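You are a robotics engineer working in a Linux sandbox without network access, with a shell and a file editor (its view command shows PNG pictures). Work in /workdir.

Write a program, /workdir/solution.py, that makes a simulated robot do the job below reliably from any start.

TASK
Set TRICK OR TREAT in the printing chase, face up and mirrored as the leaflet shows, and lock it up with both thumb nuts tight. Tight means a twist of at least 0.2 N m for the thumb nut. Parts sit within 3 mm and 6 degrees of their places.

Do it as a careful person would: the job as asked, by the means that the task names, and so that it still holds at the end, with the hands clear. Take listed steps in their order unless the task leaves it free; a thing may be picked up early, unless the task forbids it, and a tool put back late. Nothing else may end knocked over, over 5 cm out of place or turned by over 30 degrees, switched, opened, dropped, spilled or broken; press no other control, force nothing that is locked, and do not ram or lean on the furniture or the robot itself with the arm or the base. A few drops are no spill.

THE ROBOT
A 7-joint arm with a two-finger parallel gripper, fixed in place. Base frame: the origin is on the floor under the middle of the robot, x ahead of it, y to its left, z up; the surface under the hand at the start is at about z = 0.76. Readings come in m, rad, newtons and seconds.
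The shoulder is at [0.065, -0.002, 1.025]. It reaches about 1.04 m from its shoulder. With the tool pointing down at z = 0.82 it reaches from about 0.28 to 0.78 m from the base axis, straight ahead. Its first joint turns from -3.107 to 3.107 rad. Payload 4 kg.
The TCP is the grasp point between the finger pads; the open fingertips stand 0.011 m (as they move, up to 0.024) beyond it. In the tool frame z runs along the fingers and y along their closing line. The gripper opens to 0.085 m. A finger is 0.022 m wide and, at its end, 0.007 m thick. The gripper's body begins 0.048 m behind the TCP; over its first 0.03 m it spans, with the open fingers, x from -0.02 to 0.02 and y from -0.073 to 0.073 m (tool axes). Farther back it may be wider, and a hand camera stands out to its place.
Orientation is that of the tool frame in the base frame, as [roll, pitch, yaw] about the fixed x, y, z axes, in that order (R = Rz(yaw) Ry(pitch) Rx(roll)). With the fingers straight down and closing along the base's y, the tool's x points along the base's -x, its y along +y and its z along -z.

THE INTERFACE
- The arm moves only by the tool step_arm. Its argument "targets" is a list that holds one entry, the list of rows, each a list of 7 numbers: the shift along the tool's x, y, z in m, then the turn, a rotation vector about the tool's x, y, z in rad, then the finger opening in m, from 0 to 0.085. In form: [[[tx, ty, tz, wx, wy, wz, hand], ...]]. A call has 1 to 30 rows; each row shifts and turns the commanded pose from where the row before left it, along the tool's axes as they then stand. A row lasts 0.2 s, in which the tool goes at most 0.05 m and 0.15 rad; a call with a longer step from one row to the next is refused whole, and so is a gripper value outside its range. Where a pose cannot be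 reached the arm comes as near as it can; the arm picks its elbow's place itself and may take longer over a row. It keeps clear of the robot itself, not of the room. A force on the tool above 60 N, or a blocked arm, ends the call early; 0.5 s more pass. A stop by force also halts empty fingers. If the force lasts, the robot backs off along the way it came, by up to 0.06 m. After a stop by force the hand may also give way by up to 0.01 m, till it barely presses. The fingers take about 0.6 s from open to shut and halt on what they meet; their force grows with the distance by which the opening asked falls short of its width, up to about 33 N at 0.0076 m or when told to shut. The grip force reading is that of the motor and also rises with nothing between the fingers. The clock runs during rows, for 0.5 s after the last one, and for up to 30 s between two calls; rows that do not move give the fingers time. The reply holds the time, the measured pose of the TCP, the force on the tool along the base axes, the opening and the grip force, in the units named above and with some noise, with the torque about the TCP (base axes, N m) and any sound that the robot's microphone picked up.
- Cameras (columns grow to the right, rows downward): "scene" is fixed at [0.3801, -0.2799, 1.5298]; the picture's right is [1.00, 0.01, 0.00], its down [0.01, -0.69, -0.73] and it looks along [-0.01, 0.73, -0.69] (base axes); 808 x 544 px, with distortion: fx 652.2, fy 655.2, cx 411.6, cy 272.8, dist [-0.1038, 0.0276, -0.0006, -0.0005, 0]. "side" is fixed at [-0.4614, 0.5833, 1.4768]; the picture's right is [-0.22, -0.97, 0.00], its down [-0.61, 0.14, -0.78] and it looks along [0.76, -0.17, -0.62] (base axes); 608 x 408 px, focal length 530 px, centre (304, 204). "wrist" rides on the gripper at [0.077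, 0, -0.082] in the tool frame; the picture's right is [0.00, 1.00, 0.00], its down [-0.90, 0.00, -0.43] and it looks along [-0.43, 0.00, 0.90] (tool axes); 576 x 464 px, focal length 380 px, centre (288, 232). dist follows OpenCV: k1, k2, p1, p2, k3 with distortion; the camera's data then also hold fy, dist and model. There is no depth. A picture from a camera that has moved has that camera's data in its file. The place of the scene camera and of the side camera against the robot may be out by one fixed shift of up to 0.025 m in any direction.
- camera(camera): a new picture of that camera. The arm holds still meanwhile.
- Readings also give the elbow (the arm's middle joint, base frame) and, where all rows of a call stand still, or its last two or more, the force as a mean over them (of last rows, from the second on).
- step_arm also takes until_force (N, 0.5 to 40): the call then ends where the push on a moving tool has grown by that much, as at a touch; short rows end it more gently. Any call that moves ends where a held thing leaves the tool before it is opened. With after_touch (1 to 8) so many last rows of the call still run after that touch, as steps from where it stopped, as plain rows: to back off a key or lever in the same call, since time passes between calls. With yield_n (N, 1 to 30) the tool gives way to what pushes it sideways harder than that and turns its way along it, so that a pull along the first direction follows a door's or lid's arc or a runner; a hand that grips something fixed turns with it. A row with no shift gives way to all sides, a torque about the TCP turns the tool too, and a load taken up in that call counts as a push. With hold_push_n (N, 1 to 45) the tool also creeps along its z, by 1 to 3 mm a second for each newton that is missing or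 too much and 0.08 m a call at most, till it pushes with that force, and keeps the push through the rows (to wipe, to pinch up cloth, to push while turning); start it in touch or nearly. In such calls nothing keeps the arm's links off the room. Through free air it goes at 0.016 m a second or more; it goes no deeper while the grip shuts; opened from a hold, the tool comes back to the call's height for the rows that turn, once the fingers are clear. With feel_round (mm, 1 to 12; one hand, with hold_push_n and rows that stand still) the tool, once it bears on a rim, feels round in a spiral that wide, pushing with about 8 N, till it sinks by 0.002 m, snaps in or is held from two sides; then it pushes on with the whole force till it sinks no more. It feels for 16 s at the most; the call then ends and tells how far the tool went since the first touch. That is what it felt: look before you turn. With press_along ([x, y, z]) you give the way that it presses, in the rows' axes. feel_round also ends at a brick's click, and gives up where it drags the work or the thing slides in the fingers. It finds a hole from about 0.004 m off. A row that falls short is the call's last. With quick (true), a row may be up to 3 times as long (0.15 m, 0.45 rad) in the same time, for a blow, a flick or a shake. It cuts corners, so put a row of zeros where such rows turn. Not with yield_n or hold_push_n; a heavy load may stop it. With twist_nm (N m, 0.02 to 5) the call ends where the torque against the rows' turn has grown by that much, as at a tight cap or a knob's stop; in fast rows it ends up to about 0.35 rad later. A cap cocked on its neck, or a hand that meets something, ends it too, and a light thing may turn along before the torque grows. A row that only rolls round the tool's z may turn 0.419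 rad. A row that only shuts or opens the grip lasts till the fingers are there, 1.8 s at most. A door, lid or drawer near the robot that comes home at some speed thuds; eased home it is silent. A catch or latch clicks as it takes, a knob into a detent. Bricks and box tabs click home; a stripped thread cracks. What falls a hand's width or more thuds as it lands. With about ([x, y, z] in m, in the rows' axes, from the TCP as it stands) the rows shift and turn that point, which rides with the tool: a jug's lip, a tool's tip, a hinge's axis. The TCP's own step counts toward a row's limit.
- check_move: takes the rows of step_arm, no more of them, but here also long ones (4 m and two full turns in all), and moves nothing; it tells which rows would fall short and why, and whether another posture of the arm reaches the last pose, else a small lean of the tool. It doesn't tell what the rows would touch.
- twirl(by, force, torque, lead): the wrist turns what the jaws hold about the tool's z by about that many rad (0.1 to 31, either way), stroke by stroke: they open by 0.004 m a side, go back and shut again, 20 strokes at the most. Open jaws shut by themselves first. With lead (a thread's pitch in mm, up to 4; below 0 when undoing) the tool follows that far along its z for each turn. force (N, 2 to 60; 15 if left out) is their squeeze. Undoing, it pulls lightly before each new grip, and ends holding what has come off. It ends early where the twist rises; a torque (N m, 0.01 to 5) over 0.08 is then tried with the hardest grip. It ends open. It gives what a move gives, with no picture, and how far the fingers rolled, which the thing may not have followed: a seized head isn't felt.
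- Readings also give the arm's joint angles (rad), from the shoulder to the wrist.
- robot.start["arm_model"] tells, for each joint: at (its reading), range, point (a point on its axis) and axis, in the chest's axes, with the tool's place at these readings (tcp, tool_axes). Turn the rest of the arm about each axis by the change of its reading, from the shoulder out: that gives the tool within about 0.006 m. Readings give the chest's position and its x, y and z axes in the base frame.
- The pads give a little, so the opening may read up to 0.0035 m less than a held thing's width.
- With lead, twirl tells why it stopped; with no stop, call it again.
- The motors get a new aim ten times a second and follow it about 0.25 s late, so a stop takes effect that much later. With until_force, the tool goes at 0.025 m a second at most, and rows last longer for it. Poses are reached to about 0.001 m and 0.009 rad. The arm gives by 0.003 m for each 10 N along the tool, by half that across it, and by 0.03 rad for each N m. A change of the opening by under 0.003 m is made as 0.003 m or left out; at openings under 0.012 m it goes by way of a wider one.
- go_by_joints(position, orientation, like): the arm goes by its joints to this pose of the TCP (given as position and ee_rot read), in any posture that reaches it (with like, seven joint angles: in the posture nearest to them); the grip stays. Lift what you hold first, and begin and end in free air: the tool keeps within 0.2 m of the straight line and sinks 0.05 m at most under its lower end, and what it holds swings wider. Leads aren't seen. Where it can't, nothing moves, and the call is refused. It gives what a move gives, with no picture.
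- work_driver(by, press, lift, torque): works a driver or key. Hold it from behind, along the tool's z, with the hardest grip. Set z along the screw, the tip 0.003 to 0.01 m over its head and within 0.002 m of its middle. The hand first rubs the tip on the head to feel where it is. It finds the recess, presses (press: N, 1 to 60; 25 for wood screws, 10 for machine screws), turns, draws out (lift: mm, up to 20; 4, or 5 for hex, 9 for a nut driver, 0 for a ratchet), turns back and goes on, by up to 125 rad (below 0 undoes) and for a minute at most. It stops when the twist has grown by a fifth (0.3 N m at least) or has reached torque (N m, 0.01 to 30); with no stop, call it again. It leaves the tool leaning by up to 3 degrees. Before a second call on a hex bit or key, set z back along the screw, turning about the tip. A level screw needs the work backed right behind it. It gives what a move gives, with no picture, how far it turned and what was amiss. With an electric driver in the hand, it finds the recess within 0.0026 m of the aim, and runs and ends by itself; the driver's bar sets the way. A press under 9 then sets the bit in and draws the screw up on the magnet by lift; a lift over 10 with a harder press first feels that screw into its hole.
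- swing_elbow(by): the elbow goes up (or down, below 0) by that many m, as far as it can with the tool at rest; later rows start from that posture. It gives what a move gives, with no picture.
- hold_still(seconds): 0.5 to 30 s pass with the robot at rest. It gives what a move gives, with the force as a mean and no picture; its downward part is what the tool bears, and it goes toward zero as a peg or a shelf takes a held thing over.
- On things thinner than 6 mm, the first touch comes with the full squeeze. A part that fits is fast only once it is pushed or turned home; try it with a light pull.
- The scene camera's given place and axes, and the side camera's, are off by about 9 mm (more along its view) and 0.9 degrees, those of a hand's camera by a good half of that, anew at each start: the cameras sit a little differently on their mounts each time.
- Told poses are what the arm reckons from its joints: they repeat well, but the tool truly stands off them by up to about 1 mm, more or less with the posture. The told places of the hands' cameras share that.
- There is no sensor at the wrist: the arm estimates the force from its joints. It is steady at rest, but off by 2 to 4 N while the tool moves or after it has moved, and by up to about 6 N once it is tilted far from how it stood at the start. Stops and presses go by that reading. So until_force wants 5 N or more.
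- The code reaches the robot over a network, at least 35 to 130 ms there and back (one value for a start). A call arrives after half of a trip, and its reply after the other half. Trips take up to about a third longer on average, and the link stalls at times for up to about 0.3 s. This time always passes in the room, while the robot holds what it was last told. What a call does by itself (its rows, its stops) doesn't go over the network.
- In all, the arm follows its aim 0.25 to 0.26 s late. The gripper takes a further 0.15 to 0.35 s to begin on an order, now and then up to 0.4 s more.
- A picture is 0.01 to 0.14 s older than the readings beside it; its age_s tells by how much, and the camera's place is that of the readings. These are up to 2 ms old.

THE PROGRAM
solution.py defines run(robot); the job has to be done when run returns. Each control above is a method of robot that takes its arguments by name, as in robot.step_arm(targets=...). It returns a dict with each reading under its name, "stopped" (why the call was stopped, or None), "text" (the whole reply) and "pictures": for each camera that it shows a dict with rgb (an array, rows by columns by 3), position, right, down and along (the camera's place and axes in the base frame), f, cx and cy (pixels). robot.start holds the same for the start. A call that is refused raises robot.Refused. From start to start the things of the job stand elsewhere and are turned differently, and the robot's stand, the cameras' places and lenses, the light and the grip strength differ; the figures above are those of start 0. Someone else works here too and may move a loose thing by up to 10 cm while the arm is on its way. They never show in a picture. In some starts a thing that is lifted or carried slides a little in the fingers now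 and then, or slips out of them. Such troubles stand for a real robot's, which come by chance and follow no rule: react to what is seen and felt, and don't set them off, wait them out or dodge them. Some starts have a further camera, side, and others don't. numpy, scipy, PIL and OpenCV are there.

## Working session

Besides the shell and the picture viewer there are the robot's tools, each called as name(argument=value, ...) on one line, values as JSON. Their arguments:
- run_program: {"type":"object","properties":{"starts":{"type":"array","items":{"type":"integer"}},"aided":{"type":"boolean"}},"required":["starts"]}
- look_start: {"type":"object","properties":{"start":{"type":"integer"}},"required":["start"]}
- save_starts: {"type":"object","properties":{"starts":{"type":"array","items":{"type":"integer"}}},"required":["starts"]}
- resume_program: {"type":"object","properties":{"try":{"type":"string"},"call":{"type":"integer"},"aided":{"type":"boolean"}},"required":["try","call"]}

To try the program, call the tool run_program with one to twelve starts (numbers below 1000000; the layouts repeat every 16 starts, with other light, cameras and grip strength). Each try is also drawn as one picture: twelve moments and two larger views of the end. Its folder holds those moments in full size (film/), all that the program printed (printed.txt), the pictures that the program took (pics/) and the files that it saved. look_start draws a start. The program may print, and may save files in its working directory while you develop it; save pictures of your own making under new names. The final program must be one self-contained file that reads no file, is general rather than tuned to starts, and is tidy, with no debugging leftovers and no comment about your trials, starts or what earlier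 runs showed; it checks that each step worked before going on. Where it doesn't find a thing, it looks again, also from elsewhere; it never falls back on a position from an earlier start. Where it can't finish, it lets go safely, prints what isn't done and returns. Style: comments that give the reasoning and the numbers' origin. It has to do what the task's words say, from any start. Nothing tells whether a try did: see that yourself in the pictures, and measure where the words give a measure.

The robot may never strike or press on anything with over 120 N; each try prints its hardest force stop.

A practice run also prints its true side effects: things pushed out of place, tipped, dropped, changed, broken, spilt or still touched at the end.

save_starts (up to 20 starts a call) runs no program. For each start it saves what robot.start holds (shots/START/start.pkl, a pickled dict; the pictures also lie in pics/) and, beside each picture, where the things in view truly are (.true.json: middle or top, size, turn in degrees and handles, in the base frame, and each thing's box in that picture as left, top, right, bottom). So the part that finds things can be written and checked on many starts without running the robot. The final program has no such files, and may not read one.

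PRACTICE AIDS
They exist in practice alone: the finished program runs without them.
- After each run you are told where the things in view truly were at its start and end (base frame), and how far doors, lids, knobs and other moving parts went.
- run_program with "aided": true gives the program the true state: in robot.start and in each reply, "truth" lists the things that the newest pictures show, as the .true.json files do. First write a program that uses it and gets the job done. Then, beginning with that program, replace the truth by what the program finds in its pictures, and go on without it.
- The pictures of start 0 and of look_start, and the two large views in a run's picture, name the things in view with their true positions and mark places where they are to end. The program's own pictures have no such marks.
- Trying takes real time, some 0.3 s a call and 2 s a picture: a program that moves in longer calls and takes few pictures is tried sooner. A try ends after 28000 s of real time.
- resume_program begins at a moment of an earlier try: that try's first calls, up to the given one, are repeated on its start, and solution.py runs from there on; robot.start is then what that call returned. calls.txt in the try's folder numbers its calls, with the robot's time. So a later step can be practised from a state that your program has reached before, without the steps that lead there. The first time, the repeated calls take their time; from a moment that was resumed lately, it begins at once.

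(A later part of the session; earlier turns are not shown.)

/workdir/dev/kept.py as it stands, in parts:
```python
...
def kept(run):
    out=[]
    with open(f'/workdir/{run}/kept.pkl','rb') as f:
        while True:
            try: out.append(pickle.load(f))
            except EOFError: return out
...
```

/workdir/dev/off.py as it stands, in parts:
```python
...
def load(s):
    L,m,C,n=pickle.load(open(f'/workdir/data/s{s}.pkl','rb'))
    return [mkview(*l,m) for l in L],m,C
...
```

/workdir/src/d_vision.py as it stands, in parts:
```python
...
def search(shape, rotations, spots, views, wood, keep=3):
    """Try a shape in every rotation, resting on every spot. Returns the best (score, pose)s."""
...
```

```bash
cd /workdir && grep -n "T " runs/033_start23/log.txt | grep -v "set \|pumpkin" | head -60 | cut -c1-220; head -12 runs/033_start23/log.txt | cut -c1-400; grep -i "thud" runs/033_start23/calls.txt | head -30 | cut -c1-200
```

```text
38:INJECT tip K
61:INJECT tip C
91:INJECT tip I
122:INJECT tip R
165:pick T lean 0 last True tilt 12 t=1304 #616 seen T 0.92 [-0.01  0.06 -0.04 -0.04  0.06 -0.11]
167:INJECT tip T
177:pick T lean 0 last True tilt 1 t=1382 #655 seen T 0.87 [-0.4  -0.32 -0.12 -0.    0.04  0.7 ]
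243:INJECT tip R
271:INJECT tip O
346:INJECT tip bat
374:pick T lean 0 last True tilt 1 t=2586 #1238 seen T 0.82 [-0.47 -0.07 -0.03  0.02  0.03  0.23]
381:face: T 3 [] #1296
383:face: T 2 [('T', 0.55, 97, 99)] #1305
397:pick T lean 0 last True tilt 0 t=2789 #1319 seen T 0.85 [-0.1   0.   -0.12  0.05  0.05  0.06]
419:INJECT tip A
462:INJECT tip E
508:INJECT tip R
549:pick T lean 97 last False tilt 19 t=3694 #1757 seen T 0.38 [ 0.57  0.34  0.02 -0.01 -0.01  2.5 ]
550:FAILED the T isn't lying as it was #1757 t=3694
552:face: T 2 [('T', 0.55, 159, 89)] #1786
555:face: T 2 [] #1810
557:face: T 3 [] #1819
559:face: T 3 [('T', 0.57, 103, 175)] #1832
577:pick T lean 103 last False tilt 16 t=3974 #1849 seen T 0.61 [-0.07 -0.16  0.02 -0.01  0.01  0.79]
582:face: T 3 [] #1902
584:face: T 3 [] #1913
605:face: T 2 [('T', 0.57, 104, 91)] #1985
607:DRAG T (array([-11.99, -20.79,  -0.03]), np.float64(14.036243469510861))
609:FAILED there is no room to take the T #1994 t=4362
611:face: T 3 [] #2023
614:face: T 2 [] #2056
616:face: T 2 [] #2065
618:face: T 2 [] #2074
638:face: T 2 [('T', 0.56, 164, 87)] #2149
640:pick T lean 164 last False tilt 29 t=4780 #2151 seen T 0.59 [ 0.52 -1.7  -0.1   0.01  0.01 -1.15]
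643:face: T 3 [] #2183
646:face: T 3 [] #2219
648:face: T 2 [] #2228
650:face: T 3 [('T', 0.54, 160, 72)] #2245
668:pick T lean 160 last False tilt 14 t=5097 #2256 seen T 0.36 [-0.55  0.01 -0.    0.01  0.    2.13]
669:FAILED the T isn't lying as it was #2256 t=5097
673:face: T 3 [] #2305
675:face: T 2 [('T', 0.54, 88, 104)] #2314
693:DRAG T (array([-12.01, -20.78,  -0.03]), np.float64(26.56505117785223))
695:FAILED there is no room to take the T #2330 t=5305
697:face: T 2 [] #2359
700:face: T 3 [] #2396
702:face: T 2 [] #2406
704:face: T 3 [('T', 0.54, 104, 76)] #2416
722:pick T lean 104 last False tilt 15 t=5604 #2427 seen T 0.41 [ 0.76 -0.62  0.02  0.01 -0.01 -2.8 ]
723:FAILED the T isn't lying as it was #2427 t=5604
727:face: T 3 [('T', 0.54, 90, 86)] #2473
746:pick T lean 90 last False tilt 20 t=5770 #2488 seen T 0.51 [-0.93 -1.38  0.06  0.07  0.   -7.49]
747:FAILED the T isn't lying as it was #2488 t=5770
751:face: T 3 [] #2535
753:face: T 2 [('T', 0.55, 166, 30)] #2545
772:DRAG T (array([-20.79, -12.  ,  -0.1 ]), np.float64(14.036243469511334))
774:FAILED there is no room to take the T #2561 t=5989
778:face: T 3 [] #2613
780:face: T 2 [] #2621
found: [('T', 0.84, 0), ('E', 0.79, 0), ('A', 0.82, 0), ('R', 0.82, 1), ('T', 0.83, 0), ('O', 0.76, 0), ('C', 0.81, 0), ('bat', 0.83, 19), ('R', 0.81, 1), ('lock', 0.76, 0), ('R', 0.8, 1), ('K', 0.81, 0), ('T', 0.82, 0), ('I', 0.84, 0), ('nut', 0.72, 180), ('pumpkin', 0.77, 12), ('bar', 0.88, 0), ('bar', 0.9, 1), ('nut', 0.59, 180)] at 124 spots #63 t=102
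-- done 0 #63
pick bar lean 1 last True tilt 1 t=137 #66 seen bar 0.87 [-0.32  0.31  0.11  0.03 -0.    0.05]
  width 16.0 of 16.0 [-0.07  0.04  0.3  -0.15  0.11 -0.21] [ 1.8 -1.5  0.8]
  in hand 0.79 [-0.42 -0.04  0.    0.04  0.04  0.08] or 0.79 [-0.42 -0.04  0.    0.04  0.04  0.08]
  chase 0.69 [ 0.55  0.25  0.    0.   -0.   -0.11]
  part [-0.42  0.2  43.02 -0.17 -0.19  0.33] room 1.2
  in hand 0.75 [ 0.36  0.06 -0.02  0.   -0.04 -0.01] or 0.75 [ 0.36  0.06 -0.02  0.   -0.04 -0.01]
  chase 0.61 [ 0.03 -0.28  0.   -0.    0.    0.07]
  part [-0.58  0.75  8.06  0.42 -0.01  0.24] room 1.2
  down #82 [ 0.22 -0.28  0.07  0.27 -0.1   0.1 ] [ 1.2 -0.3  2.9]
  home [ 0.22 -0.28  0.07  0.27 -0.1   0.1 ] [ 1.2 -0.3  2.9]
```

View /workdir/runs/033_start23/film.png

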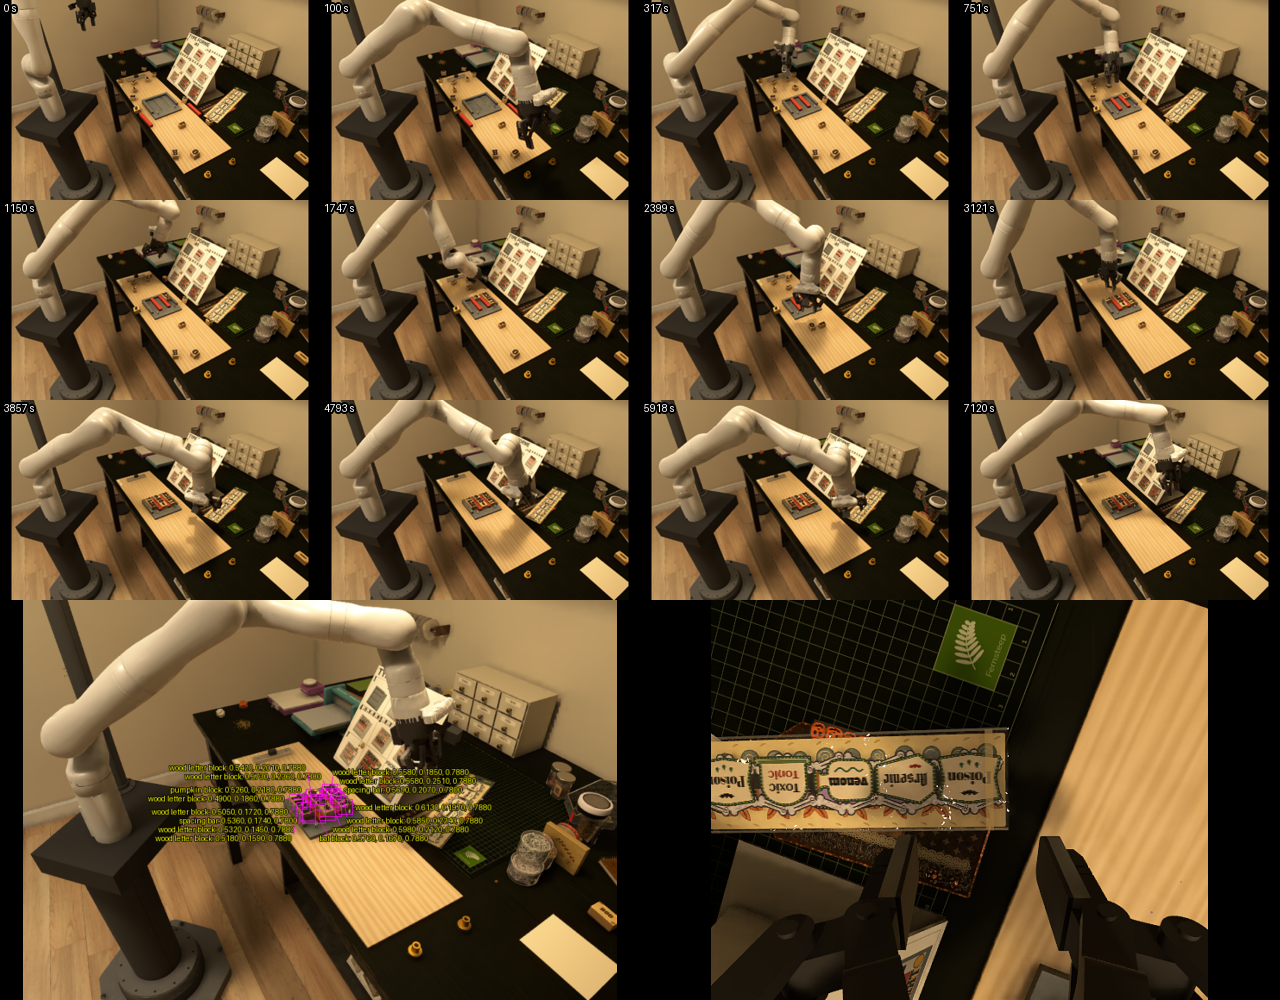

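```bash
cd /workdir && sed -n 372,400p runs/033_start23/log.txt | cut -c1-260; sed -n 1234,1262p runs/033_start23/calls.txt | cut -c1-260
```

```text
  set bat bat 0.85 [ 0.61  0.09 -0.01 -0.01  0.02 -0.32]
-- done 11 #1236
pick T lean 0 last True tilt 1 t=2586 #1238 seen T 0.82 [-0.47 -0.07 -0.03  0.02  0.03  0.23]
  width 30.1 of 30.0 [-0.42 -0.08  0.53  0.01  0.15 -0.05] [ 1.1 -0.9  0.1]
   stop step_arm stopped in row 14: the held thing left the tool; the commanded pose is now the measured one [ 0.9 -1.2 -1. ]
FAILED the part slipped out of the fingers #1247 t=2606
found: [] at 1 spots #1260 t=2628
stock: dropped []
found: [('T', 0.62, 92)] at 10 spots #1282 t=2667
face: T 3 [] #1296
found: [('T', 0.59, 85)] at 9 spots #1296 t=2717
face: T 2 [('T', 0.55, 97, 99)] #1305
stock: missing []
  chase 0.68 [ 0.34 -0.    0.    0.   -0.   -0.03]
  set bar bar 0.84 [ 0.1  -0.46  0.14  0.01  0.    0.03]
  set bar bar 0.88 [ 0.08  0.19 -0.1  -0.   -0.    0.17]
  set K K 0.8 [ 0.21  0.41 -0.08 -0.    0.   -0.4 ]
  set C C 0.8 [ 0.42 -0.01 -0.05  0.01  0.01 -1.26]
  set I I 0.8 [ 0.13  0.27 -0.07  0.01  0.   -0.45]
  set R R 0.8 [ 0.13  0.46  0.02  0.01 -0.   -0.18]
  set T T 0.85 [ 0.51  0.45 -0.03  0.01  0.    0.74]
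  set pumpkin pumpkin 0.82 [ 0.26  0.32 -0.08  0.    0.02 -0.08]
  set R R 0.75 [ 0.09 -0.09 -0.04 -0.01  0.01  0.04]
  set O O 0.68 [0.18 0.4  0.06 0.   0.   0.94]
  set bat bat 0.84 [0.22 0.2  0.01 0.   0.01 0.23]
pick T lean 0 last True tilt 0 t=2789 #1319 seen T 0.85 [-0.1   0.   -0.12  0.05  0.05  0.06]
  width 30.1 of 30.0 [ 0.38  0.18  0.45 -0.04 -0.03  0.01] [ 1.  -0.2  1.2]
  in hand 0.67 [-0.34  0.12 -0.   -0.01  0.06  0.14] or 0.67 [-0.34  0.12 -0.   -0.01  0.06  0.14]
  chase 0.73 [ 0.15  0.21  0.   -0.    0.    0.04]
1234 2579.8 s step_arm
1235 2581.7 s step_arm
1236 2581.8 s camera
1237 2586.1 s step_arm
1238 2586.2 s camera
1239 2587.2 s step_arm
1240 2589.5 s step_arm
1241 2590.9 s step_arm
1242 2592.0 s step_arm
1243 2593.2 s step_arm
1244 2595.1 s step_arm
1245 2598.7 s step_arm
1246 2602.4 s step_arm
1247 2605.7 s step_arm
1248 2607.1 s step_arm
1249 2608.2 s step_arm
1250 2610.1 s step_arm
1251 2611.9 s step_arm
1252 2612.1 s camera
1253 2615.2 s step_arm
1254 2618.2 s step_arm
1255 2621.1 s step_arm
1256 2621.2 s camera
1257 2624.9 s step_arm
1258 2625.0 s camera
1259 2628.5 s step_arm
1260 2628.7 s camera
1261 2634.2 s step_arm
1262 2635.7 s go_by_joints
```

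```bash
cd /workdir && cat src/a_head.py src/b_arm.py
```

```text
"""Set TRICK OR TREAT in the chase and lock it up.

The leaflet's order is followed: spacing bars, three rows of type, lock bar, thumb nuts.

How it works
  * The wrist camera is calibrated on the fingers, then surveys the bench. Stereo gives a cloud
    of obstacles, and the parts are found by fitting their known shapes to the pictures.
  * A part that can't go straight to its place (tipped over, far out, hemmed in) is first
    carried to a clear spot on the board, and turned upright there.
  * Above its place, the held part and the chase are measured in one picture, so that errors of
    the camera and the arm cancel, and so does any sliding in the fingers.
  * Each placing is checked in a new picture, and the whole forme before it is locked.

Lengths are in metres and angles in radians. A pose is a 4 x 4 matrix in the base frame. Sizes of
the parts and of the hand were measured in close wrist and scene pictures.
"""
import contextlib
import dataclasses
import functools
import itertools

import cv2
import numpy as np
from scipy import ndimage, sparse
from scipy.spatial import ConvexHull, cKDTree
from scipy.spatial.transform import Rotation

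MM = 1e-3
DEG = np.pi / 180
X, Y, Z = np.eye(3)


# ---------------------------------------------------------------------------------- geometry

def pose(rotation=None, position=None):
    out = np.eye(4)
    if rotation is not None:
        out[:3, :3] = rotation
    if position is not None:
        out[:3, 3] = position
    return out


def turn(vector):
    """Rotation matrix (or matrices) of a rotation vector."""
    return Rotation.from_rotvec(vector).as_matrix()


def turn_between(a, b):
    """Rotation vector, in the base's axes, that takes pose a's orientation to b's."""
    return Rotation.from_matrix(b[:3, :3] @ a[:3, :3].T).as_rotvec()


def inverse(t):
    return pose(t[:3, :3].T, -t[:3, :3].T @ t[:3, 3])


def apply(t, points):
    return np.asarray(points) @ t[:3, :3].T + t[:3, 3]


def shifted(t, by):
    return pose(t[:3, :3], t[:3, 3] + by)


def nudged(t, step):
    """Pose t shifted by step[:3] and turned about its own origin by step[3:]."""
    return pose(turn(step[3:]) @ t[:3, :3], t[:3, 3] + step[:3])


def unit(v):
    v = np.asarray(v, float)
    return v / (np.linalg.norm(v, axis=-1, keepdims=True) + 1e-12)


def norm(v):
    return np.linalg.norm(v, axis=-1)


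def angle(a, b):
    return np.arccos(np.clip(np.sum(unit(a) * unit(b), axis=-1), -1, 1))


def swing_onto(a, b):
    """The smallest rotation that takes direction a to direction b."""
    axis = np.cross(a, b)
    if norm(axis) < 1e-9:
        axis = np.cross(a, X if abs(a[0]) < 0.9 else Y)
    return turn(unit(axis) * angle(a, b))


def grid(*axes):
    return np.stack(np.meshgrid(*axes, indexing="ij"), -1).reshape(-1, len(axes))


def span(low, high, step):
    """Evenly spaced values from low to high, about a step apart."""
    return np.linspace(low, high, int(round((high - low) / step)) + 1)


def line(a, b, step):
    """Poses on the straight way from a (left out) to b, at most a step and 0.1 rad apart."""
    whole = np.r_[(b - a)[:3, 3], turn_between(a, b)]
    count = int(max(1, np.ceil(norm(whole[:3]) / step), np.ceil(norm(whole[3:]) / 0.1)))
    return np.array([nudged(a, whole * (k + 1) / count) for k in range(count)])


# ---------------------------------------------------------------------------------- the robot

OPEN = 0.085
# The wrist camera's place in the tool frame, by design. Its true place is found on each run.
MOUNT = pose(turn([-0.34757, -0.34830, 1.54304]), [0.0768, 0, -0.0812])


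class Failed(Exception):
    """A step didn't work. The caller may try it another way."""


class Refused(Failed):
    """The robot wouldn't begin on a move."""


def fingertip(opening):
    """How far the fingertips stand beyond the TCP. They swing on an arc as the jaws shut."""
    return np.interp(opening / MM, [12.4, 20.5, 30.4, 40.3, 55.2, 70.4, 85.3],
                     [24.26, 24.09, 23.46, 22.41, 19.9, 16.25, 10.91]) * MM


def hand_boxes(opening):
    """Boxes (low corner, high corner) in the tool frame that enclose the hand.

    The first two are the fingertips, and the first six the whole fingers.
    """
    half, tip = opening / 2 / MM, fingertip(opening) / MM
    boxes = []
    for wide, thick, back, front in ((11, 7, tip - 12, tip), (11, 14, tip - 38, tip - 12),
                                     (20, 32, -60, tip - 38)):
        boxes += [[(-wide, half, back), (wide, half + thick, front)],
                  [(-wide, -half - thick, back), (wide, -half, front)]]
    boxes += [[(-20, -73, -100), (20, 73, -48)],      # palm and linkage
              [(-45, -45, -360), (45, 45, -95)],      # wrist
              [(-63, -19, -115), (-20, 19, -73)],     # box on the palm's back
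              [(20, -18, -118), (105, 18, -72)],      # camera
              [(30, -46, -162), (88, 46, -128)]]      # white housing above it
    return np.array(boxes) * MM


class Kinematics:
    """The arm's model, solved in closed form for elbow-up postures (third joint at zero)."""

    def __init__(self, start):
        model = start["arm_model"]
        self.at, self.limits = np.array(model["at"]), np.array(model["range"])
        chest = pose(np.array(start["chest axes"]).T, start["chest position"])
        self.points = apply(chest, model["point"])
        self.axes = unit(np.array(model["axis"]) @ chest[:3, :3].T)
        self.tool = chest @ pose(np.array(model["tool_axes"]).T, model["tcp"])
        # With all joints at zero the arm points straight up, which lays out its lengths.
        links = [t[0] for t in self.links(np.zeros((1, 7)))]
        points = np.array([apply(t, p) for t, p in zip(links, self.points)])
        self.upright = links[-1] @ self.tool
        self.shoulder = np.r_[points[0, :2], points[1, 2]]
        self.upper, self.fore, self.hand = np.diff([*points[1::2, 2], self.upright[2, 3]])
        self.aside = self.shoulder[1] - self.upright[1, 3]

    def links(self, joints):
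        total = np.tile(np.eye(4), (len(joints), 1, 1))
        for change, point, axis in zip((joints - self.at).T, self.points, self.axes):
            step = np.tile(np.eye(4), (len(joints), 1, 1))
            step[:, :3, :3] = turn(change[:, None] * axis)
            step[:, :3, 3] = point - step[:, :3, :3] @ point
            total = total @ step
            yield total

    def forward(self, joints):
        return list(self.links(joints))[-1] @ self.tool

    def solve(self, poses):
        """Joint angles for each pose, and how far (rad) they keep from trouble: < 0 is too near."""
        poses = np.reshape(poses, (-1, 4, 4))
        wrist = poses[:, :3, 3] - self.hand * poses[:, :3, 2] - self.shoulder
        out = np.sqrt(np.maximum(norm(wrist[:, :2]) ** 2 - self.aside ** 2, 1e-6))
        q = np.zeros((len(poses), 7))
        q[:, 0] = np.arctan2(wrist[:, 1], wrist[:, 0]) + np.arctan2(self.aside, out)
        q[:, 3] = np.arccos(np.clip((out ** 2 + wrist[:, 2] ** 2 - self.upper ** 2 - self.fore ** 2)
                                    / (2 * self.upper * self.fore), -1, 1))
        q[:, 1] = np.arctan2(out, wrist[:, 2]) - np.arctan2(
            self.fore * np.sin(q[:, 3]), self.upper + self.fore * np.cos(q[:, 3]))
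        forearm = turn(q[:, :1] * Z) @ turn((q[:, 1:2] + q[:, 3:4]) * Y)
        rest = forearm.transpose(0, 2, 1) @ poses[:, :3, :3] @ self.upright[:3, :3].T
        q[:, 4] = -np.arctan2(rest[:, 1, 2], rest[:, 0, 2])
        q[:, 5] = np.arccos(np.clip(rest[:, 2, 2], -1, 1))
        q[:, 6] = -np.arctan2(rest[:, 2, 1], -rest[:, 2, 0])
        room = np.minimum(q - self.limits[:, 0], self.limits[:, 1] - q).min(1) - 0.08
        # A straight elbow or a straight wrist is singular, and so is a wrist over the base.
        return q, np.minimum.reduce([room, q[:, 3] - 0.4, q[:, 5] - 0.3, 5 * (out - 0.15)])


class Arm:
    """Moves the tool to poses, and takes wrist pictures."""

    def __init__(self, robot):
        self.robot = robot
        self.model = Kinematics(robot.start)
        # The camera's told place is a little truer than the TCP's reading. This is the difference
        # at the last picture; all poses outside this class are in the camera's terms.
        self.offset = np.zeros(3)
        self.opening = OPEN
        self.calls = 0 #DBG
        self.gripped = None                           # the width of what is in the fingers
        self.note(robot.start)
        self.aim = self.told
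        # The camera may be told as standing a little farther along its own axis.
        told_eye = apply(inverse(self.told @ MOUNT), robot.start["pictures"]["wrist"]["position"])
        self.mount = self.told_mount = MOUNT @ pose(position=told_eye * Z)

    def note(self, reply):
        self.reply = reply
        self.told = pose(Rotation.from_euler("xyz", reply["ee_rot"]).as_matrix(), reply["position"])
        self.joints = np.array(reply["joint angles"])
        self.force = np.array(reply["ft_force"])
        self.width = reply["grip_width"]

    @property
    def tool(self):
        return shifted(self.told, self.offset)

    @property
    def target(self):
        return shifted(self.aim, self.offset)

    def call(self, control, **arguments):
        self.calls += 1 #DBG
        try:
            self.note(getattr(self.robot, control)(**arguments))
        except self.robot.Refused as refusal:
            raise Refused(f"{control} was refused: {refusal}") from None
        if self.reply["stopped"]: say("   stop", control, self.reply["stopped"], self.force) #DBG
        if self.gripped and self.width < self.gripped - 0.006:
            self.gripped, self.aim = None, self.told
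            raise Failed("the part slipped out of the fingers")
        return self.reply["stopped"]

    def rows(self, rows, **stops):
        return self.call("step_arm", targets=[[[*map(float, row), float(self.opening)]
                                               for row in rows]], **stops)

    def follow(self, poses, rest=1, **stops):
        """Go through poses, one a row. Returns why the arm stopped short, or None."""
        path = np.array([self.aim, *(shifted(goal, -self.offset) for goal in poses)])
        rows = [np.r_[(b - a)[:3, 3] @ a[:3, :3], turn_between(a, b) @ a[:3, :3]]
                for a, b in zip(path, path[1:])] + [np.zeros(6)] * rest
        self.aim, stopped = path[-1], None
        while rows and not stopped:
            stopped, rows = self.rows(rows[:30], **stops), rows[30:]
        if not stopped and norm((self.told - self.aim)[:3, 3]) > 0.008:
            stopped = "fell short"
        if stopped and "row's line" in stopped:       # at a touch, the command stays on the path
            path = np.concatenate([line(a, b, 0.0002) for a, b in zip(path, path[1:])])
            self.aim = path[norm((path - self.told)[:, :3, 3]).argmin()]
        elif stopped:
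            self.aim = self.told
        return stopped

    def move(self, goal, step=0.02, **options):
        return self.follow(line(self.target, goal, step), **options)

    def feel_down(self, goal, slow):
        """Come straight down to a goal till something is met, gently over the last stretch."""
        above = shifted(goal, min(slow, self.target[2, 3] - goal[2, 3]) * Z)
        return self.follow(np.r_[line(self.target, above, 0.004), line(above, goal, 0.0018)],
                           until_force=7)

    def swing(self, goal):
        """Go to a nearby pose by the joints, which puts the elbow back in its place."""
        aim = shifted(goal, -self.offset)
        angles = Rotation.from_matrix(aim[:3, :3]).as_euler("xyz").tolist()
        try:
            stopped = self.call("go_by_joints", position=aim[:3, 3].tolist(), orientation=angles,
                                like=self.model.solve(aim)[0][0].tolist())
            self.aim = self.told if stopped else aim
        except Refused:                               # raising the elbow does nearly as well
            say("   elbow", self.joints, self.model.solve(aim), six(aim, self.told, np.eye(3))) #DBG
            stopped = self.call("swing_elbow", by=0.15) or self.move(goal)
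            say("   elbow", self.joints, stopped) #DBG
        if stopped:
            raise Failed(f"the arm was stopped on its way: {stopped}")

    def run(self, path):
        """Follow a long path in pieces. Left alone, the elbow sags and joints hit their ends."""
        for piece in np.array_split(path, 1 + len(path) // 16):
            stopped = self.follow(piece)
            if stopped and norm(self.force) > 20:
                raise Failed(f"the arm was stopped on its way: {stopped}")
            if stopped or np.abs(self.joints - self.model.solve(piece[-1])[0]).max() > 0.25:
                self.swing(piece[-1])

    def grip(self, opening):
        self.opening = float(np.clip(opening, 0, OPEN))
        self.rows([np.zeros(6)] * 2)

    def grasp(self, width):
        """Shut the fingers with their whole force, which takes 7.6 mm of overlap."""
        self.grip(width - 0.01)
        self.rows([np.zeros(6)] * 2)
        if not -0.005 < self.width - width < 0.004:
            raise Failed(f"the fingers shut to {self.width / MM:.0f} mm, not {width / MM:.0f}")
        self.gripped = width

    def release(self, opening):
        self.gripped = None
        self.grip(opening)
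        self.rows([np.zeros(6)] * 2)

    def twirl(self, by, torque):
        """Screw down what is between the fingers, on a thread of 1 mm pitch. They end open."""
        self.gripped = None
        stopped = self.call("twirl", by=float(by), force=15, torque=torque, lead=1)
        self.aim, self.opening = self.told, self.width
        return stopped

    def picture(self):
        self.calls += 1 #DBG
        if norm((self.told - self.aim)[:3, 3]) > 0.0015: say("   resync", six(self.aim, self.told, np.eye(3))) #DBG
        # After a stop the commanded pose is only known roughly. In free air the reading gives it.
        if norm((self.told - self.aim)[:3, 3]) > 0.0015:
            self.aim = self.told
        picture = self.robot.camera(camera="wrist")["pictures"]["wrist"]
        view = View(picture, self.told_mount, self.mount, self.width)
        self.offset = view.tool[:3, 3] - self.told[:3, 3]
        return view
```

```bash
cd /workdir && ls runs/033_start23/pics | head -5; ls runs/033_start23/pics | wc -l; cat dev/dbg.py; python3 - <<'E'
import json,glob
fs=sorted(glob.glob('runs/033_start23/pics/*.json'))
print(len(fs), fs[:3])
E
```

```text
000_scene.json
000_scene.png
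000_side.json
000_side.png
000_wrist.json
1420


import pickle, time
np.set_printoptions(suppress=True, linewidth=200, precision=2)
_LOG = []
def say(*a):
    with open('log.txt', 'a') as f: print(*a, file=f)
def six(a, b, axes=None):
    axes = a[:3, :3] if axes is None else axes
    return np.r_[(b - a)[:3, 3] @ axes / MM, turn_between(a, b) @ axes / DEG].round(2)
def keep(job, tag, views, **more):
    state = dict(tag=tag, views=[(v.rgb, v.tool, v.opening, v.focus, v.centre) for v in views], mount=job.arm.mount, **more)
    with open('kept.pkl', 'ab') as f: pickle.dump(state, f)
def dump(job):
    say(f"-- done {len(job.done)} #{job.arm.calls}")
    pickle.dump(dict(mount=job.arm.mount, told_mount=job.arm.told_mount, chase=job.chase.place, wood=job.finder.wood, bench=job.bench.heights.astype(np.float16),
        loose=[(p.name, p.place, p.merit) for p in job.loose], done={k: p.place for k, p in job.done.items()}, board=job.board), open(f'state{job.arm.calls}.pkl', 'wb'))

def resume(robot, run, n, s):
    now = robot.start
    start = pickle.load(open(f'/workdir/shots/{s}/start.pkl', 'rb'))
    robot.start = start
    job = Job(robot); arm = job.arm
    st = pickle.load(open(f'/workdir/runs/{run}/state{n}.pkl', 'rb'))
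    arm.mount, arm.told_mount = st['mount'], st['told_mount']
    if 'position' not in now: now = robot.hold_still(seconds=0.5)
    arm.note(now); arm.aim = arm.told; arm.opening = arm.width
    job.chase = Part('chase', st['chase']); job.board = st['board']
    job.finder = Finder.__new__(Finder); job.finder.board, job.finder.wood = job.board, st['wood']
    job.bench = Terrain(job.board, st['bench'].astype(np.float32))
    job.loose = [Part(*p) for p in st['loose']]; job.done = {k: Part(job.forme[k].name, st['done'][k] if isinstance(st['done'], dict) else job.forme[k].place) for k in st['done']}; arm.calls = n
    job.remap(); arm.picture()
    return job
710 ['runs/033_start23/pics/000_scene.json', 'runs/033_start23/pics/000_side.json', 'runs/033_start23/pics/000_wrist.json']
```

```bash
cd /workdir && cat src/g_plan.py src/e_bench.py
```

```text
# ---------------------------------------------------------------------------------- grips

BACK = 0.05                                           # the hand comes in straight from this far
STEEPEST = 60 * DEG                                   # leaning more, the palm meets the table
# Room to leave: between each open pad and the part, and round the hand. Stereo makes things a few
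# mm too big, so there may still be a way in where the terrain shows none.
AMPLE, FAIR = (6 * MM, 4.5 * MM), (4 * MM, 3 * MM)
SCANT, BARE = (2.5 * MM, 1.5 * MM), (2.5 * MM, -3 * MM)


def backed(tool, distance):
    return tool @ pose(position=-distance * Z)


def last_tips(name, face, down):
    """Where the fingertips may be, in a part's frame, for the grip that sets it in the chase.

    They stay 1.5 mm or more above the bars and walls (a block), the floor (a bar), the lock bar
    (its knob) or the type (a nut). On a block they also keep off its left-hand neighbour.
    """
    height = {"bar": 4.5, "lock": 14.5, "nut": 16.5}.get(name, 14.2) * MM + 11 * MM * abs(down[0])
    if name == "bar":
        return grid(span(-0.03, 0.03, 0.015), [0], [height])
    overhang = 11 * MM * abs(down[2]) + max(0, down[0]) * (FACE * MM + 0.003 - height)
    return [[max(0, face[:, 0].min() + overhang + 0.7 * MM) * (name in GLYPHS), 0, height]]


@functools.cache
def grips(name, last):
    """Ways to hold a part: the tool's poses in its frame, open and shut, then widths and costs.

    The hand may be pitched any way about the closing line. Far out, where the arm only reaches
    with the hand leaning, it may also come rolled a little; the pads then turn the part square.
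    """
    shape, found = SHAPES[name], []
    # A thing's last piece is the one to hold: its body, knob or head.
    pieces = shape.solids if name == "nut" and not last else shape.solids[-1:]
    turns = range(0, 180, 15) if name == "nut" else [0] if last or name == "bar" else [0, 90]
    closings = [(piece, across, Z) for piece in pieces
                for across in turn(np.outer(turns, DEG * Z)) @ Y]
    if name in GLYPHS and not last:                   # a block may be held by its face and foot too
        closings.append((pieces[0] * [1, 1, FACE / BODY], Z, X))
    most = {"nut": 0, "bar": 30}.get(name, 18) if last else 180
    rolls = [0] if last or len(shape.solids) > 1 else [0, 7, -7, 14, -14]
    for (piece, across, up), pitch in itertools.product(closings, range(-most, most + 1, 6)):
        middle, width, side = piece.mean(0), np.ptp(piece @ across), np.cross(across, up)
        half = 4 * MM if name == "nut" else np.ptp(piece @ side) / 2
        face = grid(span(-half, half, MM),
                    span((piece @ up).min(), (piece @ up).max(), MM)) @ [side, up]
        down = turn(pitch * DEG * across) @ -up
        sideways = np.cross(across, down)
        pad = grid(span(-0.011, 0.011, 0.002), span(-0.04, 0, 0.002), [width / 2 + 2 * MM]) \
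            @ [sideways, down, across]
        offsets = span(-1, 1, 0.5) * (0.03 if name == "bar" else 0.008)
        squares = [np.c_[np.cross(y, down), y, down] for y in (across, -across)]
        turned = [(roll, turn(roll * DEG * sideways) @ axes, axes)
                  for roll in rolls for axes in squares]
        for tip in last_tips(name, face, down) if last else \
                middle + grid(span(-0.006, 0.009, 0.003), offsets) @ [down, sideways]:
            touch = np.sum((abs((face - tip) @ sideways) < 11 * MM) & ((face - tip) @ down < 0))
            if touch < 60 or len(shape.solids) > 1 and shape.gap(tip + pad).min() < 1.5 * MM:
                continue                              # too few square mm, or another piece is met
            cost = 40 / touch + 10 * abs((tip - middle) @ sideways) + last * abs(pitch) / 40
            found += [(*(pose(axes, tip - fingertip(width) * axes[:, 2]) for axes in both), width,
                       cost + abs(roll) / 25) for roll, *both in turned if touch > 14 * abs(roll)]
    return tuple(np.array(column) for column in zip(*found))


@dataclasses.dataclass
class Plan:
    """How to hold a part, and where to take it: to its own place if last, else to the board."""
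    approach: np.ndarray
    hold: np.ndarray
    width: float
    opening: float
    place: np.ndarray
    last: bool


class Planner:
    """Chooses grips that the arm can reach, and that keep the hand clear of a terrain."""

    def __init__(self, model, terrain):
        self.model, self.terrain = model, terrain

    def strain(self, tools):
        """A cost for each pose of the tool, infinite if the arm can't come straight in to it."""
        tilt = angle(tools[:, :3, 2], -Z)
        room = np.full(len(tools), -1.0)
        near = tilt < STEEPEST
        if near.any():
            room[near] = np.minimum(*(self.model.solve(backed(tools[near], b))[1]
                                      for b in (0, BACK)))
        return np.where(room > 0, 0.6 * tilt ** 2 + 2 * np.maximum(0.25 - room, 0), np.inf)

    def clear(self, tool, width, room):
        gap, margin = room
        way = np.array([backed(tool, share * BACK) for share in (0, 0.2, 0.5, 1)])
        return all(
            self.terrain.clearance(carried(poses, hand_skin(round(opening / MM))), margin).min()
            > 1.5 * MM for poses, opening in ((way[:1], width), (way, width + 2 * gap)))

    def direct(self, part, goals, room):
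        """A grip that takes a part where it lies and also sets it in one of its goal poses."""
        holds, _, widths, costs = grips(part.name, True)
        ends = np.array([self.strain(goal @ holds) for goal in goals])
        costs = costs + self.strain(part.place @ holds) + ends.min(0)
        for k in np.argsort(costs)[:np.isfinite(costs).sum()]:
            if self.clear(part.place @ holds[k], widths[k], room):
                return Plan(holds[k], holds[k], widths[k], widths[k] + 2 * room[0],
                            goals[ends[:, k].argmin()], True)
        return None

    def spots(self):
        """The freest spots on the board, preferring those at which the arm is at ease."""
        terrain = self.terrain
        free = ndimage.distance_transform_edt(terrain.heights < BOARD_TOP + 0.002) * terrain.CELL
        spots = apply(terrain.board,
                      grid(span(-0.3, 0.3, 0.025), span(-0.05, 0.05, 0.025), [BOARD_TOP]))
        merit = np.minimum(free[terrain.cells(spots)[0]], 0.07) \
            - 0.5 * np.maximum(abs(norm(spots[:, :2]) - 0.6) - 0.07, 0)
        return spots[np.argsort(-merit)[:12]]

    def aside(self, part, slopes, room):
        """A grip that takes a part to a free spot, and rests it there at a slope from upright.

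        Unless that is upright, the part is turned so that the hand can right it further.
        """
        approaches, holds, widths, costs = grips(part.name, False)
        ups = np.array([turn(slope * DEG * holds[:, :3, 1]) @ Z for slope in slopes])
        if 90 in slopes:                              # held by face and foot, the far side is down
            flat = abs(holds[:, 2, 1]) > 0.9
            ups[:, flat] = -np.round(holds[flat, :3, 2] * np.sqrt(0.5))
        tilts = angle(holds[:, :3, 2], -ups)
        ups, tilt = ups[tilts.argmin(0), np.arange(len(holds))], tilts.min(0)
        costs = costs + self.strain(part.place @ approaches) \
            + np.where(tilt < STEEPEST, 0.6 * tilt ** 2, np.inf)
        dead_ends = set()
        for k in np.argsort(costs)[:np.isfinite(costs).sum()]:
            if not self.clear(part.place @ approaches[k], widths[k], room):
                continue
            for there in self.restings(part.name, holds[k], widths[k], ups[k], dead_ends):
                if there.lean < 0.1 or self.aside(there, stages(there)[-2], AMPLE):
                    return Plan(approaches[k], holds[k], widths[k], widths[k] + 2 * room[0],
                                there.place, False)
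                dead_ends.add(tuple(there.place[:3, 2].round(1)))
        return None

    def restings(self, name, hold, width, up, dead_ends=()):
        """The ways, easiest first, to rest a held part on a free spot with one of its sides up."""
        shape = SHAPES[name]
        if (apply(hold, hand_skin(round(width / MM))) @ up).min() \
                < (shape.corners @ up).min() + 2.5 * MM:
            return                                    # the fingers would meet the board first
        poses = standing(shape, turn(span(0, 345, 15)[:, None] * DEG * Z) @ swing_onto(up, Z))
        places = np.array([shifted(rest, spot) for spot in self.spots for rest in poses])
        strains = self.strain(places @ hold) + 0.002 * np.arange(len(places))
        for k in np.argsort(strains)[:np.isfinite(strains).sum()]:
            there = Part(name, places[k])
            if tuple(there.place[:3, 2].round(1)) not in dead_ends \
                    and self.terrain.clearance(there.crust[::20], 0.018).min() > -0.003 \
                    and self.clear(there.place @ hold, width, AMPLE):
                yield there

    def anywhere(self, held, width):
        """A place on the board for a held part, the right way up if the grip allows it."""
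        for up in (Z, X, -X, Y, -Y, -Z):
            for there in self.restings(held.name, inverse(held.place), width, up):
                return there.place
        raise Failed(f"there is nowhere to put the {held.name}")

    def drag(self, part):
        """A pose for the shut fingertips on a part, and a shift into the open; or None."""
        points, axes = part.crust[::5], self.terrain.board[:3, :3]
        top = points[points[:, 2] > points[:, 2].max() - 0.003].mean(0)
        tools = np.vstack([camera_poses(top, top - Z + lean * unit(top * [1, 1, 0]))
                           for lean in (0, 0.25, 0.5, 0.8, 1.2)])
        for tool, skin in zip(tools, carried(tools, hand_skin(0))):
            tool[:3, 3] += top - skin[skin[:, 2] < skin[:, 2].min() + MM].mean(0)

        def buried(shift, margin):
            return np.sum(self.terrain.clearance(points + shift + MM * Z, margin) < 0)

        shifts = [length * way for length in (0.012, 0.024)
                  for way in turn(np.outer(span(0, 330, 30), DEG * Z)) @ axes[:, 0]
                  if max(buried(share * length * way, -MM) for share in (0.3, 0.6, 1))
                  <= buried(0, -MM) + 10]
        # Of equally free ways, take one towards the board's middle, and none to the table's edge.
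        inward = unit(self.terrain.board[:3, 3] - top)
        outside = [abs(apply(self.terrain.back, top + shift)[1]) - BOARD_HALF[1]
                   for shift in [0, *shifts]]
        shifts = [shift for shift, out in zip(shifts, outside[1:]) if out < max(outside[0], -0.015)]
        strains = self.strain(tools)
        for shift in sorted(shifts, key=lambda shift: buried(shift, 0.012) - 1000 * shift @ inward):
            for tool in tools[np.argsort(strains)[:np.isfinite(strains).sum()]]:
                if all(self.clear(shifted(tool, share * shift), 0, (0, MM)) for share in (0, 1)):
                    return tool, shift
        return None

    def plan(self, part, goals):
        """Straight to its place if that leaves fair room, else by way of the board.

        A part that can only be reached at a low slant is laid on its side first.
        """
        plans = itertools.chain(
            (self.direct(part, goals, room) for room in (AMPLE, FAIR) if goals),
            (self.aside(part, slopes, room) for slopes in stages(part) for room in (AMPLE, FAIR)),
            (self.direct(part, goals, SCANT) for _ in goals[:1]),
            (self.aside(part, slopes, SCANT) for slopes in stages(part)),
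            (self.aside(part, slopes, room) for room in (FAIR, SCANT, BARE)
             for slopes in stages(part, 2)))
        return next(filter(None, plans), None)


def stages(part, least=1):
    """Slopes (degrees) at which a part can rest, from upright down to the way it lies now.

    The hand can turn a part by little more than a right angle at a time. A nut lies at 70 degrees,
    on its rim and its shank, or at 90 on its rim.
    """
    side = (70, -70, 90, -90) if part.name == "nut" else (90, -90)
    return [(0,), side, (180,)][:max(least, 1 + (part.lean > 45 * DEG) + (part.lean > 120 * DEG))]


# The leaflet's picture of the forme: mirror-image type, which reads from right to left.
ROWS = {46.8: "K C I R T", 0: "pumpkin R O bat", -46.8: "T A E R T"}


def forme():
    """Each part's name and place in the chase's frame (mm), in the leaflet's order."""
    places = [("bar", (50.8, side * GROOVE_Y, -GROOVE_DEPTH)) for side in (1, -1)]
    for y, row in ROWS.items():
        widths = [GLYPHS[name][0] for name in row.split()]
        places += [(name, (end - width / 2, y, 0))
                   for name, width, end in zip(row.split(), widths, np.cumsum(widths))]
    places += [("lock", (STUD_X, 0, 0))] \
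        + [("nut", (STUD_X, side * STUD_Y, 12)) for side in (1, -1)]
    return [Part(name, pose(position=np.multiply(place, MM))) for name, place in places]


def alike(name, place):
    """The poses in which a part looks the same as in this one."""
    count = 24 if name == "nut" else 2 if name in TWO_WAY else 1
    return [place @ pose(turn(2 * np.pi * k / count * Z)) for k in range(count)]


# ---------------------------------------------------------------------------------- the bench

TABLE = 0.76                                          # about; the chase gives it more closely


def board_guesses(picture, height):
    """Likely poses of the board in a fixed camera's picture, best first.

    Seen from above it is a light oblong on a black top, with the darker chase in its middle.
    """
    cell = 0.008
    across = span(-1.2, 1.2, cell)
    places = grid(across, across, [height])
    local = (places - picture["position"]) @ np.array(
        [picture["right"], picture["down"], picture["along"]]).T
    flat = local[:, :2] / np.maximum(local[:, 2:], 1e-3)
    off = np.sum(flat ** 2, 1, keepdims=True)
    k1, k2 = picture.get("dist", [0, 0])[:2]
    pixels = flat * (1 + k1 * off + k2 * off ** 2) * [picture["f"], picture.get("fy", picture["f"])]
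    pixels = np.where(off < 1, pixels + [picture["cx"], picture["cy"]], -9)
    light = np.log(picture["rgb"][..., 0].astype(np.float32) + 10)
    top = sample(np.dstack([light, np.ones_like(light)]), pixels.reshape(len(across), -1, 2))
    window = span(-0.48, 0.48, cell)
    found = []
    for yaw in span(0, 175, 5) * DEG:
        u, v = (grid(window, window) @ turn(yaw * Z)[:2, :2]).T.reshape(2, len(window), -1)

        def mean(x, y, half_x, half_y):
            mask = ((abs(u - x) < half_x) & (abs(v - y) < half_y)).astype(np.float32)
            total, seen = np.moveaxis(cv2.filter2D(top, -1, mask / mask.sum()), 2, 0)
            return np.where(seen > 0.2, total / np.maximum(seen, 0.2), np.nan)

        chase, score = mean(0, 0, 0.07, 0.07), 1
        for side in (1, -1):
            flank = mean(side * 0.16, 0, 0.08, 0.09)
            end = mean(side * 0.3, 0, 0.06, 0.09) - mean(side * 0.42, 0, 0.04, 0.09)
            score = score * np.clip(flank - chase, 0, 0.5) \
                * np.clip(mean(0, side * 0.095, 0.07, 0.012) - chase, 0.02, 0.3) \
                * np.clip(flank - mean(0, side * 0.13, 0.3, 0.012), 0.1, 1) \
                * np.nan_to_num(np.clip(end, 0.1, 1.3), nan=0.5)
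        score = np.nan_to_num(score).ravel() * (abs(norm(places[:, :2]) - 0.6) < 0.3)
        place = places[score.argmax()]
        behind = turn(yaw * Z)[:, 1] @ place > 0          # the board's y points away from the robot
        found.append((score.max(), pose(turn((yaw if behind else yaw + np.pi) * Z), place)))
    guesses = []
    for _, guess in sorted(found, key=lambda item: -item[0]):
        if all(norm((guess - other)[:3, 3]) > 0.1 for other in guesses):
            guesses.append(guess)
    return guesses[:3]


class Terrain:
    """The height of whatever is on the bench, on a grid that lies along the board."""
    CELL = 0.0015
    LOW, HIGH = np.array([-0.75, -0.35]), np.array([0.75, 0.45])

    def __init__(self, board, heights=None):
        self.board, self.back = board, inverse(board)
        size = np.ceil((self.HIGH - self.LOW) / self.CELL).astype(int)
        self.heights = np.full(size, -1, np.float32) if heights is None else heights
        self.grown = {}

    @staticmethod
    def unknown(board):
        """What to assume before the survey: tall things behind the board, low ones elsewhere."""
        terrain = Terrain(board)
        terrain.heights[:] = np.where(terrain.places()[..., 1] > 0.22, 0.32, 0.1)
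        return terrain

    @staticmethod
    def surveyed(board, points):
        """The table, the board, and the clutter that stereo points show beside and behind it."""
        terrain = Terrain(board)
        x, y = np.moveaxis(terrain.places(), 2, 0)
        terrain.heights[:] = 0
        local = apply(terrain.back, points)
        points = points[(np.abs(local[:, :2]) > BOARD_HALF + 0.006).any(1)
                        & (local[:, 1] > -BOARD_HALF[1]) & (local[:, 2] > 0.005)]
        # False matches come as small specks; real things are 25 mm across at least.
        links = cKDTree(points).query_pairs(0.003, output_type="ndarray")
        count, label = sparse.csgraph.connected_components(
            sparse.coo_matrix((np.ones(len(links)), links.T), (len(points),) * 2), directed=False)
        points = points[np.bincount(label, minlength=count)[label] > 250]
        heights = cv2.morphologyEx(terrain.plus(points).heights, cv2.MORPH_CLOSE, np.ones((13, 3)))
        # Stereo only shows the foot of a tall thing. Take each to rise backwards as steeply as the
        # leaflet does (62 degrees), and take the unseen outskirts to be cluttered too.
        foot = np.where(heights > 0.028, heights - 2 * y, -0.4)
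        slope = np.minimum(np.maximum.accumulate(foot, axis=1) + 2 * y, 0.3)
        terrain.heights[:] = np.maximum.reduce([
            heights, slope, 0.1 * (abs(x) > 0.58),
            BOARD_TOP * ((abs(x) < BOARD_HALF[0]) & (abs(y) < BOARD_HALF[1]))])
        return terrain

    def cells(self, points):
        local = apply(self.back, points)
        index = ((local[..., :2] - self.LOW) / self.CELL).astype(int)
        return (np.clip(index[..., 0], 0, self.heights.shape[0] - 1),
                np.clip(index[..., 1], 0, self.heights.shape[1] - 1)), local[..., 2]

    def places(self):
        """The cells' middles in the board's frame."""
        return self.LOW + (np.stack(np.indices(self.heights.shape), -1) + 0.5) * self.CELL

    def plus(self, points):
        heights = self.heights.copy()
        np.maximum.at(heights, *self.cells(points))
        return Terrain(self.board, heights)

    def clearance(self, points, margin):
        """How high points are above the tallest thing within a margin (maybe < 0) of each."""
        if margin not in self.grown:
            size = 2 * int(round(abs(margin) / self.CELL)) + 1
            self.grown[margin] = (cv2.dilate if margin > 0 else cv2.erode)(
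                self.heights, cv2.getStructuringElement(cv2.MORPH_ELLIPSE, (size, size)))
        index, height = self.cells(points)
        return height - self.grown[margin][index]


@functools.cache
def hand_skin(millimetres):
    """Points on the hand at an opening, closest together on the fingertips."""
    steps = np.array([3, 3, 5, 5, 9, 9, 11, 15, 12, 10, 12]) * MM
    points = [box_skin(*box, step) for box, step in zip(hand_boxes(millimetres * MM), steps)]
    # The wrist is round.
    points[7][:, :2] *= np.minimum(1, 0.045 / (norm(points[7][:, :2]) + 1e-9))[:, None]
    return np.vstack(points)


def carried(poses, points):
    """Points of the tool frame, at each of several poses."""
    return points @ poses[:, :3, :3].transpose(0, 2, 1) + poses[:, None, :3, 3]


def camera_poses(eye, target):
    """Camera poses at an eye that look at a target, rolled all the way round."""
    along = unit(target - eye)
    first = swing_onto(Z, along)
    return [pose(first @ turn(roll * Z), eye) for roll in span(0, 345, 15) * DEG]
```

```bash
cd /workdir && export OMP_NUM_THREADS=1 OPENCV_FOR_THREADS_NUM=1; ls runs/033_start23/pics | grep -E "^12(3[6-9]|[45][0-9]|60)_.*png"; python3 - <<'E'
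import json,glob,pickle,numpy as np
np.set_printoptions(suppress=True,precision=3)
st=pickle.load(open('runs/033_start23/state1236.pkl','rb'))
B=np.linalg.inv(st['board'])
for n,p,m in st['loose']: print(n,(B@p)[:3,3])
fs=sorted(glob.glob('runs/033_start23/pics/*wrist.json'))
print(fs[:4],fs[-3:])
E
cat runs/033_start23/pics/001_wrist.json 2>/dev/null | head -30
```

```text
1238_wrist.png
1244_wrist.png
1260_wrist.png
E [0.17  0.009 0.007]
A [-0.259  0.047  0.005]
T [-0.265 -0.037  0.005]
lock [-0.318  0.     0.004]
nut [0.423 0.065 0.028]
nut [ 0.418 -0.049  0.028]
R [-0.295  0.079  0.028]
T [-0.172  0.016  0.006]
['runs/033_start23/pics/000_wrist.json', 'runs/033_start23/pics/005_wrist.json', 'runs/033_start23/pics/008_wrist.json', 'runs/033_start23/pics/010_wrist.json'] ['runs/033_start23/pics/985_wrist.json', 'runs/033_start23/pics/992_wrist.json', 'runs/033_start23/pics/995_wrist.json']
```

```bash
cd /workdir && export OMP_NUM_THREADS=1 OPENCV_FOR_THREADS_NUM=1; python3 - <<'E'
import json,glob,pickle,numpy as np,os
np.set_printoptions(suppress=True,precision=3)
st=pickle.load(open('runs/033_start23/state1236.pkl','rb'))
B=np.linalg.inv(st['board'])
fs=sorted(glob.glob('runs/033_start23/pics/*wrist.json'),key=lambda f:int(os.path.basename(f).split('_')[0]))
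cams=[l.split() for l in open('runs/033_start23/calls.txt') if 'camera' in l]
print(len(fs),len(cams))
for f,c in zip(fs[1:],cams):
    if 1230<int(c[0])<1262:
        j=json.load(open(f)); print(os.path.basename(f),c[:2],(B@np.r_[j['position'],1])[:3],B[:3,:3]@j['along'])
E
```

```text
708 707
1307_wrist.json ['1236', '2581.8'] [ 0.097 -0.     0.184] [-0.43  -0.001 -0.903]
1309_wrist.json ['1238', '2586.2'] [-0.198 -0.005  0.174] [-0.386 -0.183 -0.904]
1323_wrist.json ['1252', '2612.1'] [ 0.196 -0.201  0.083] [ 0.134  0.981 -0.144]
1327_wrist.json ['1256', '2621.2'] [ 0.337 -0.051  0.176] [-0.566 -0.041 -0.823]
1329_wrist.json ['1258', '2625.0'] [0.241 0.057 0.178] [-0.063 -0.574 -0.816]
1331_wrist.json ['1260', '2628.7'] [ 0.117 -0.016  0.18 ] [ 0.558 -0.165 -0.813]
```

```bash
cd /workdir && export OMP_NUM_THREADS=1 OPENCV_FOR_THREADS_NUM=1; python3 - <<'E'
import glob,pickle,numpy as np,re
np.set_printoptions(suppress=True,precision=3)
for r in sorted(glob.glob('runs/033_start*')):
    st=pickle.load(open(sorted(glob.glob(r+'/state*.pkl'))[0],'rb')); B=np.linalg.inv(st['board'])
    faces=[]
    with open(r+'/kept.pkl','rb') as f:
        while True:
            try: k=pickle.load(f)
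            except EOFError: break
            if k['tag']=='face': faces.append((B@k['parts'][0][1])[:3,3])
    lines=[l.strip() for l in open(r+'/log.txt') if l.startswith('face:')]
    on=[];off=[]
    for p,l in zip(faces,lines):
        m=re.search(r", (0\.\d+|1\.\d+), (\d+)",l)
        v=(float(m.group(1)),int(m.group(2))) if m else None
        (on if abs(p[0])<0.37 and abs(p[1])<0.11 else off).append(v)
    print(r,'ON',[v[0] if v else None for v in on]); print('   OFF',off)
E
grep -n "BOARD_HALF =" src/*.py
```

```text
runs/033_start23 ON [0.74, 0.69, 0.72, 0.77, 0.69, 0.7, 0.69, 0.72, 0.72]
   OFF [(0.84, 90), None, (0.55, 97), (0.55, 159), None, None, (0.57, 103), None, None, (0.57, 104), None, None, None, None, (0.56, 164), None, None, None, (0.54, 160), None, (0.54, 88), None, None, None, (0.54, 104), (0.54, 90), None, (0.55, 166), None, None, (0.56, 162), None, None, (0.54, 105), None, (0.56, 98), None, (0.54, 78), (0.55, 160)]
runs/033_start31 ON [0.66, 0.65, 0.65]
   OFF []
runs/033_start54 ON [0.73, 0.74, 0.75, 0.69, 0.71, 0.71, 0.74]
   OFF [(0.77, 90)]
runs/033_start57 ON [0.77, 0.77, 0.78, 0.68, 0.72]
   OFF [(0.77, 90)]
runs/033_start58 ON [0.74, 0.71, 0.72]
   OFF [(0.75, 90)]
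runs/033_start60 ON [0.68, 0.7, 0.7, 0.72, 0.68, 0.7, 0.69, 0.7]
   OFF [(0.74, 90)]
runs/033_start61 ON [0.76, 0.71, 0.72, 0.69, 0.75, 0.68, 0.69, 0.81, 0.71]
   OFF [(0.75, 90)]
runs/033_start62 ON [0.62, 0.6, 0.62, 0.59, 0.61]
   OFF [(0.65, 74)]
```

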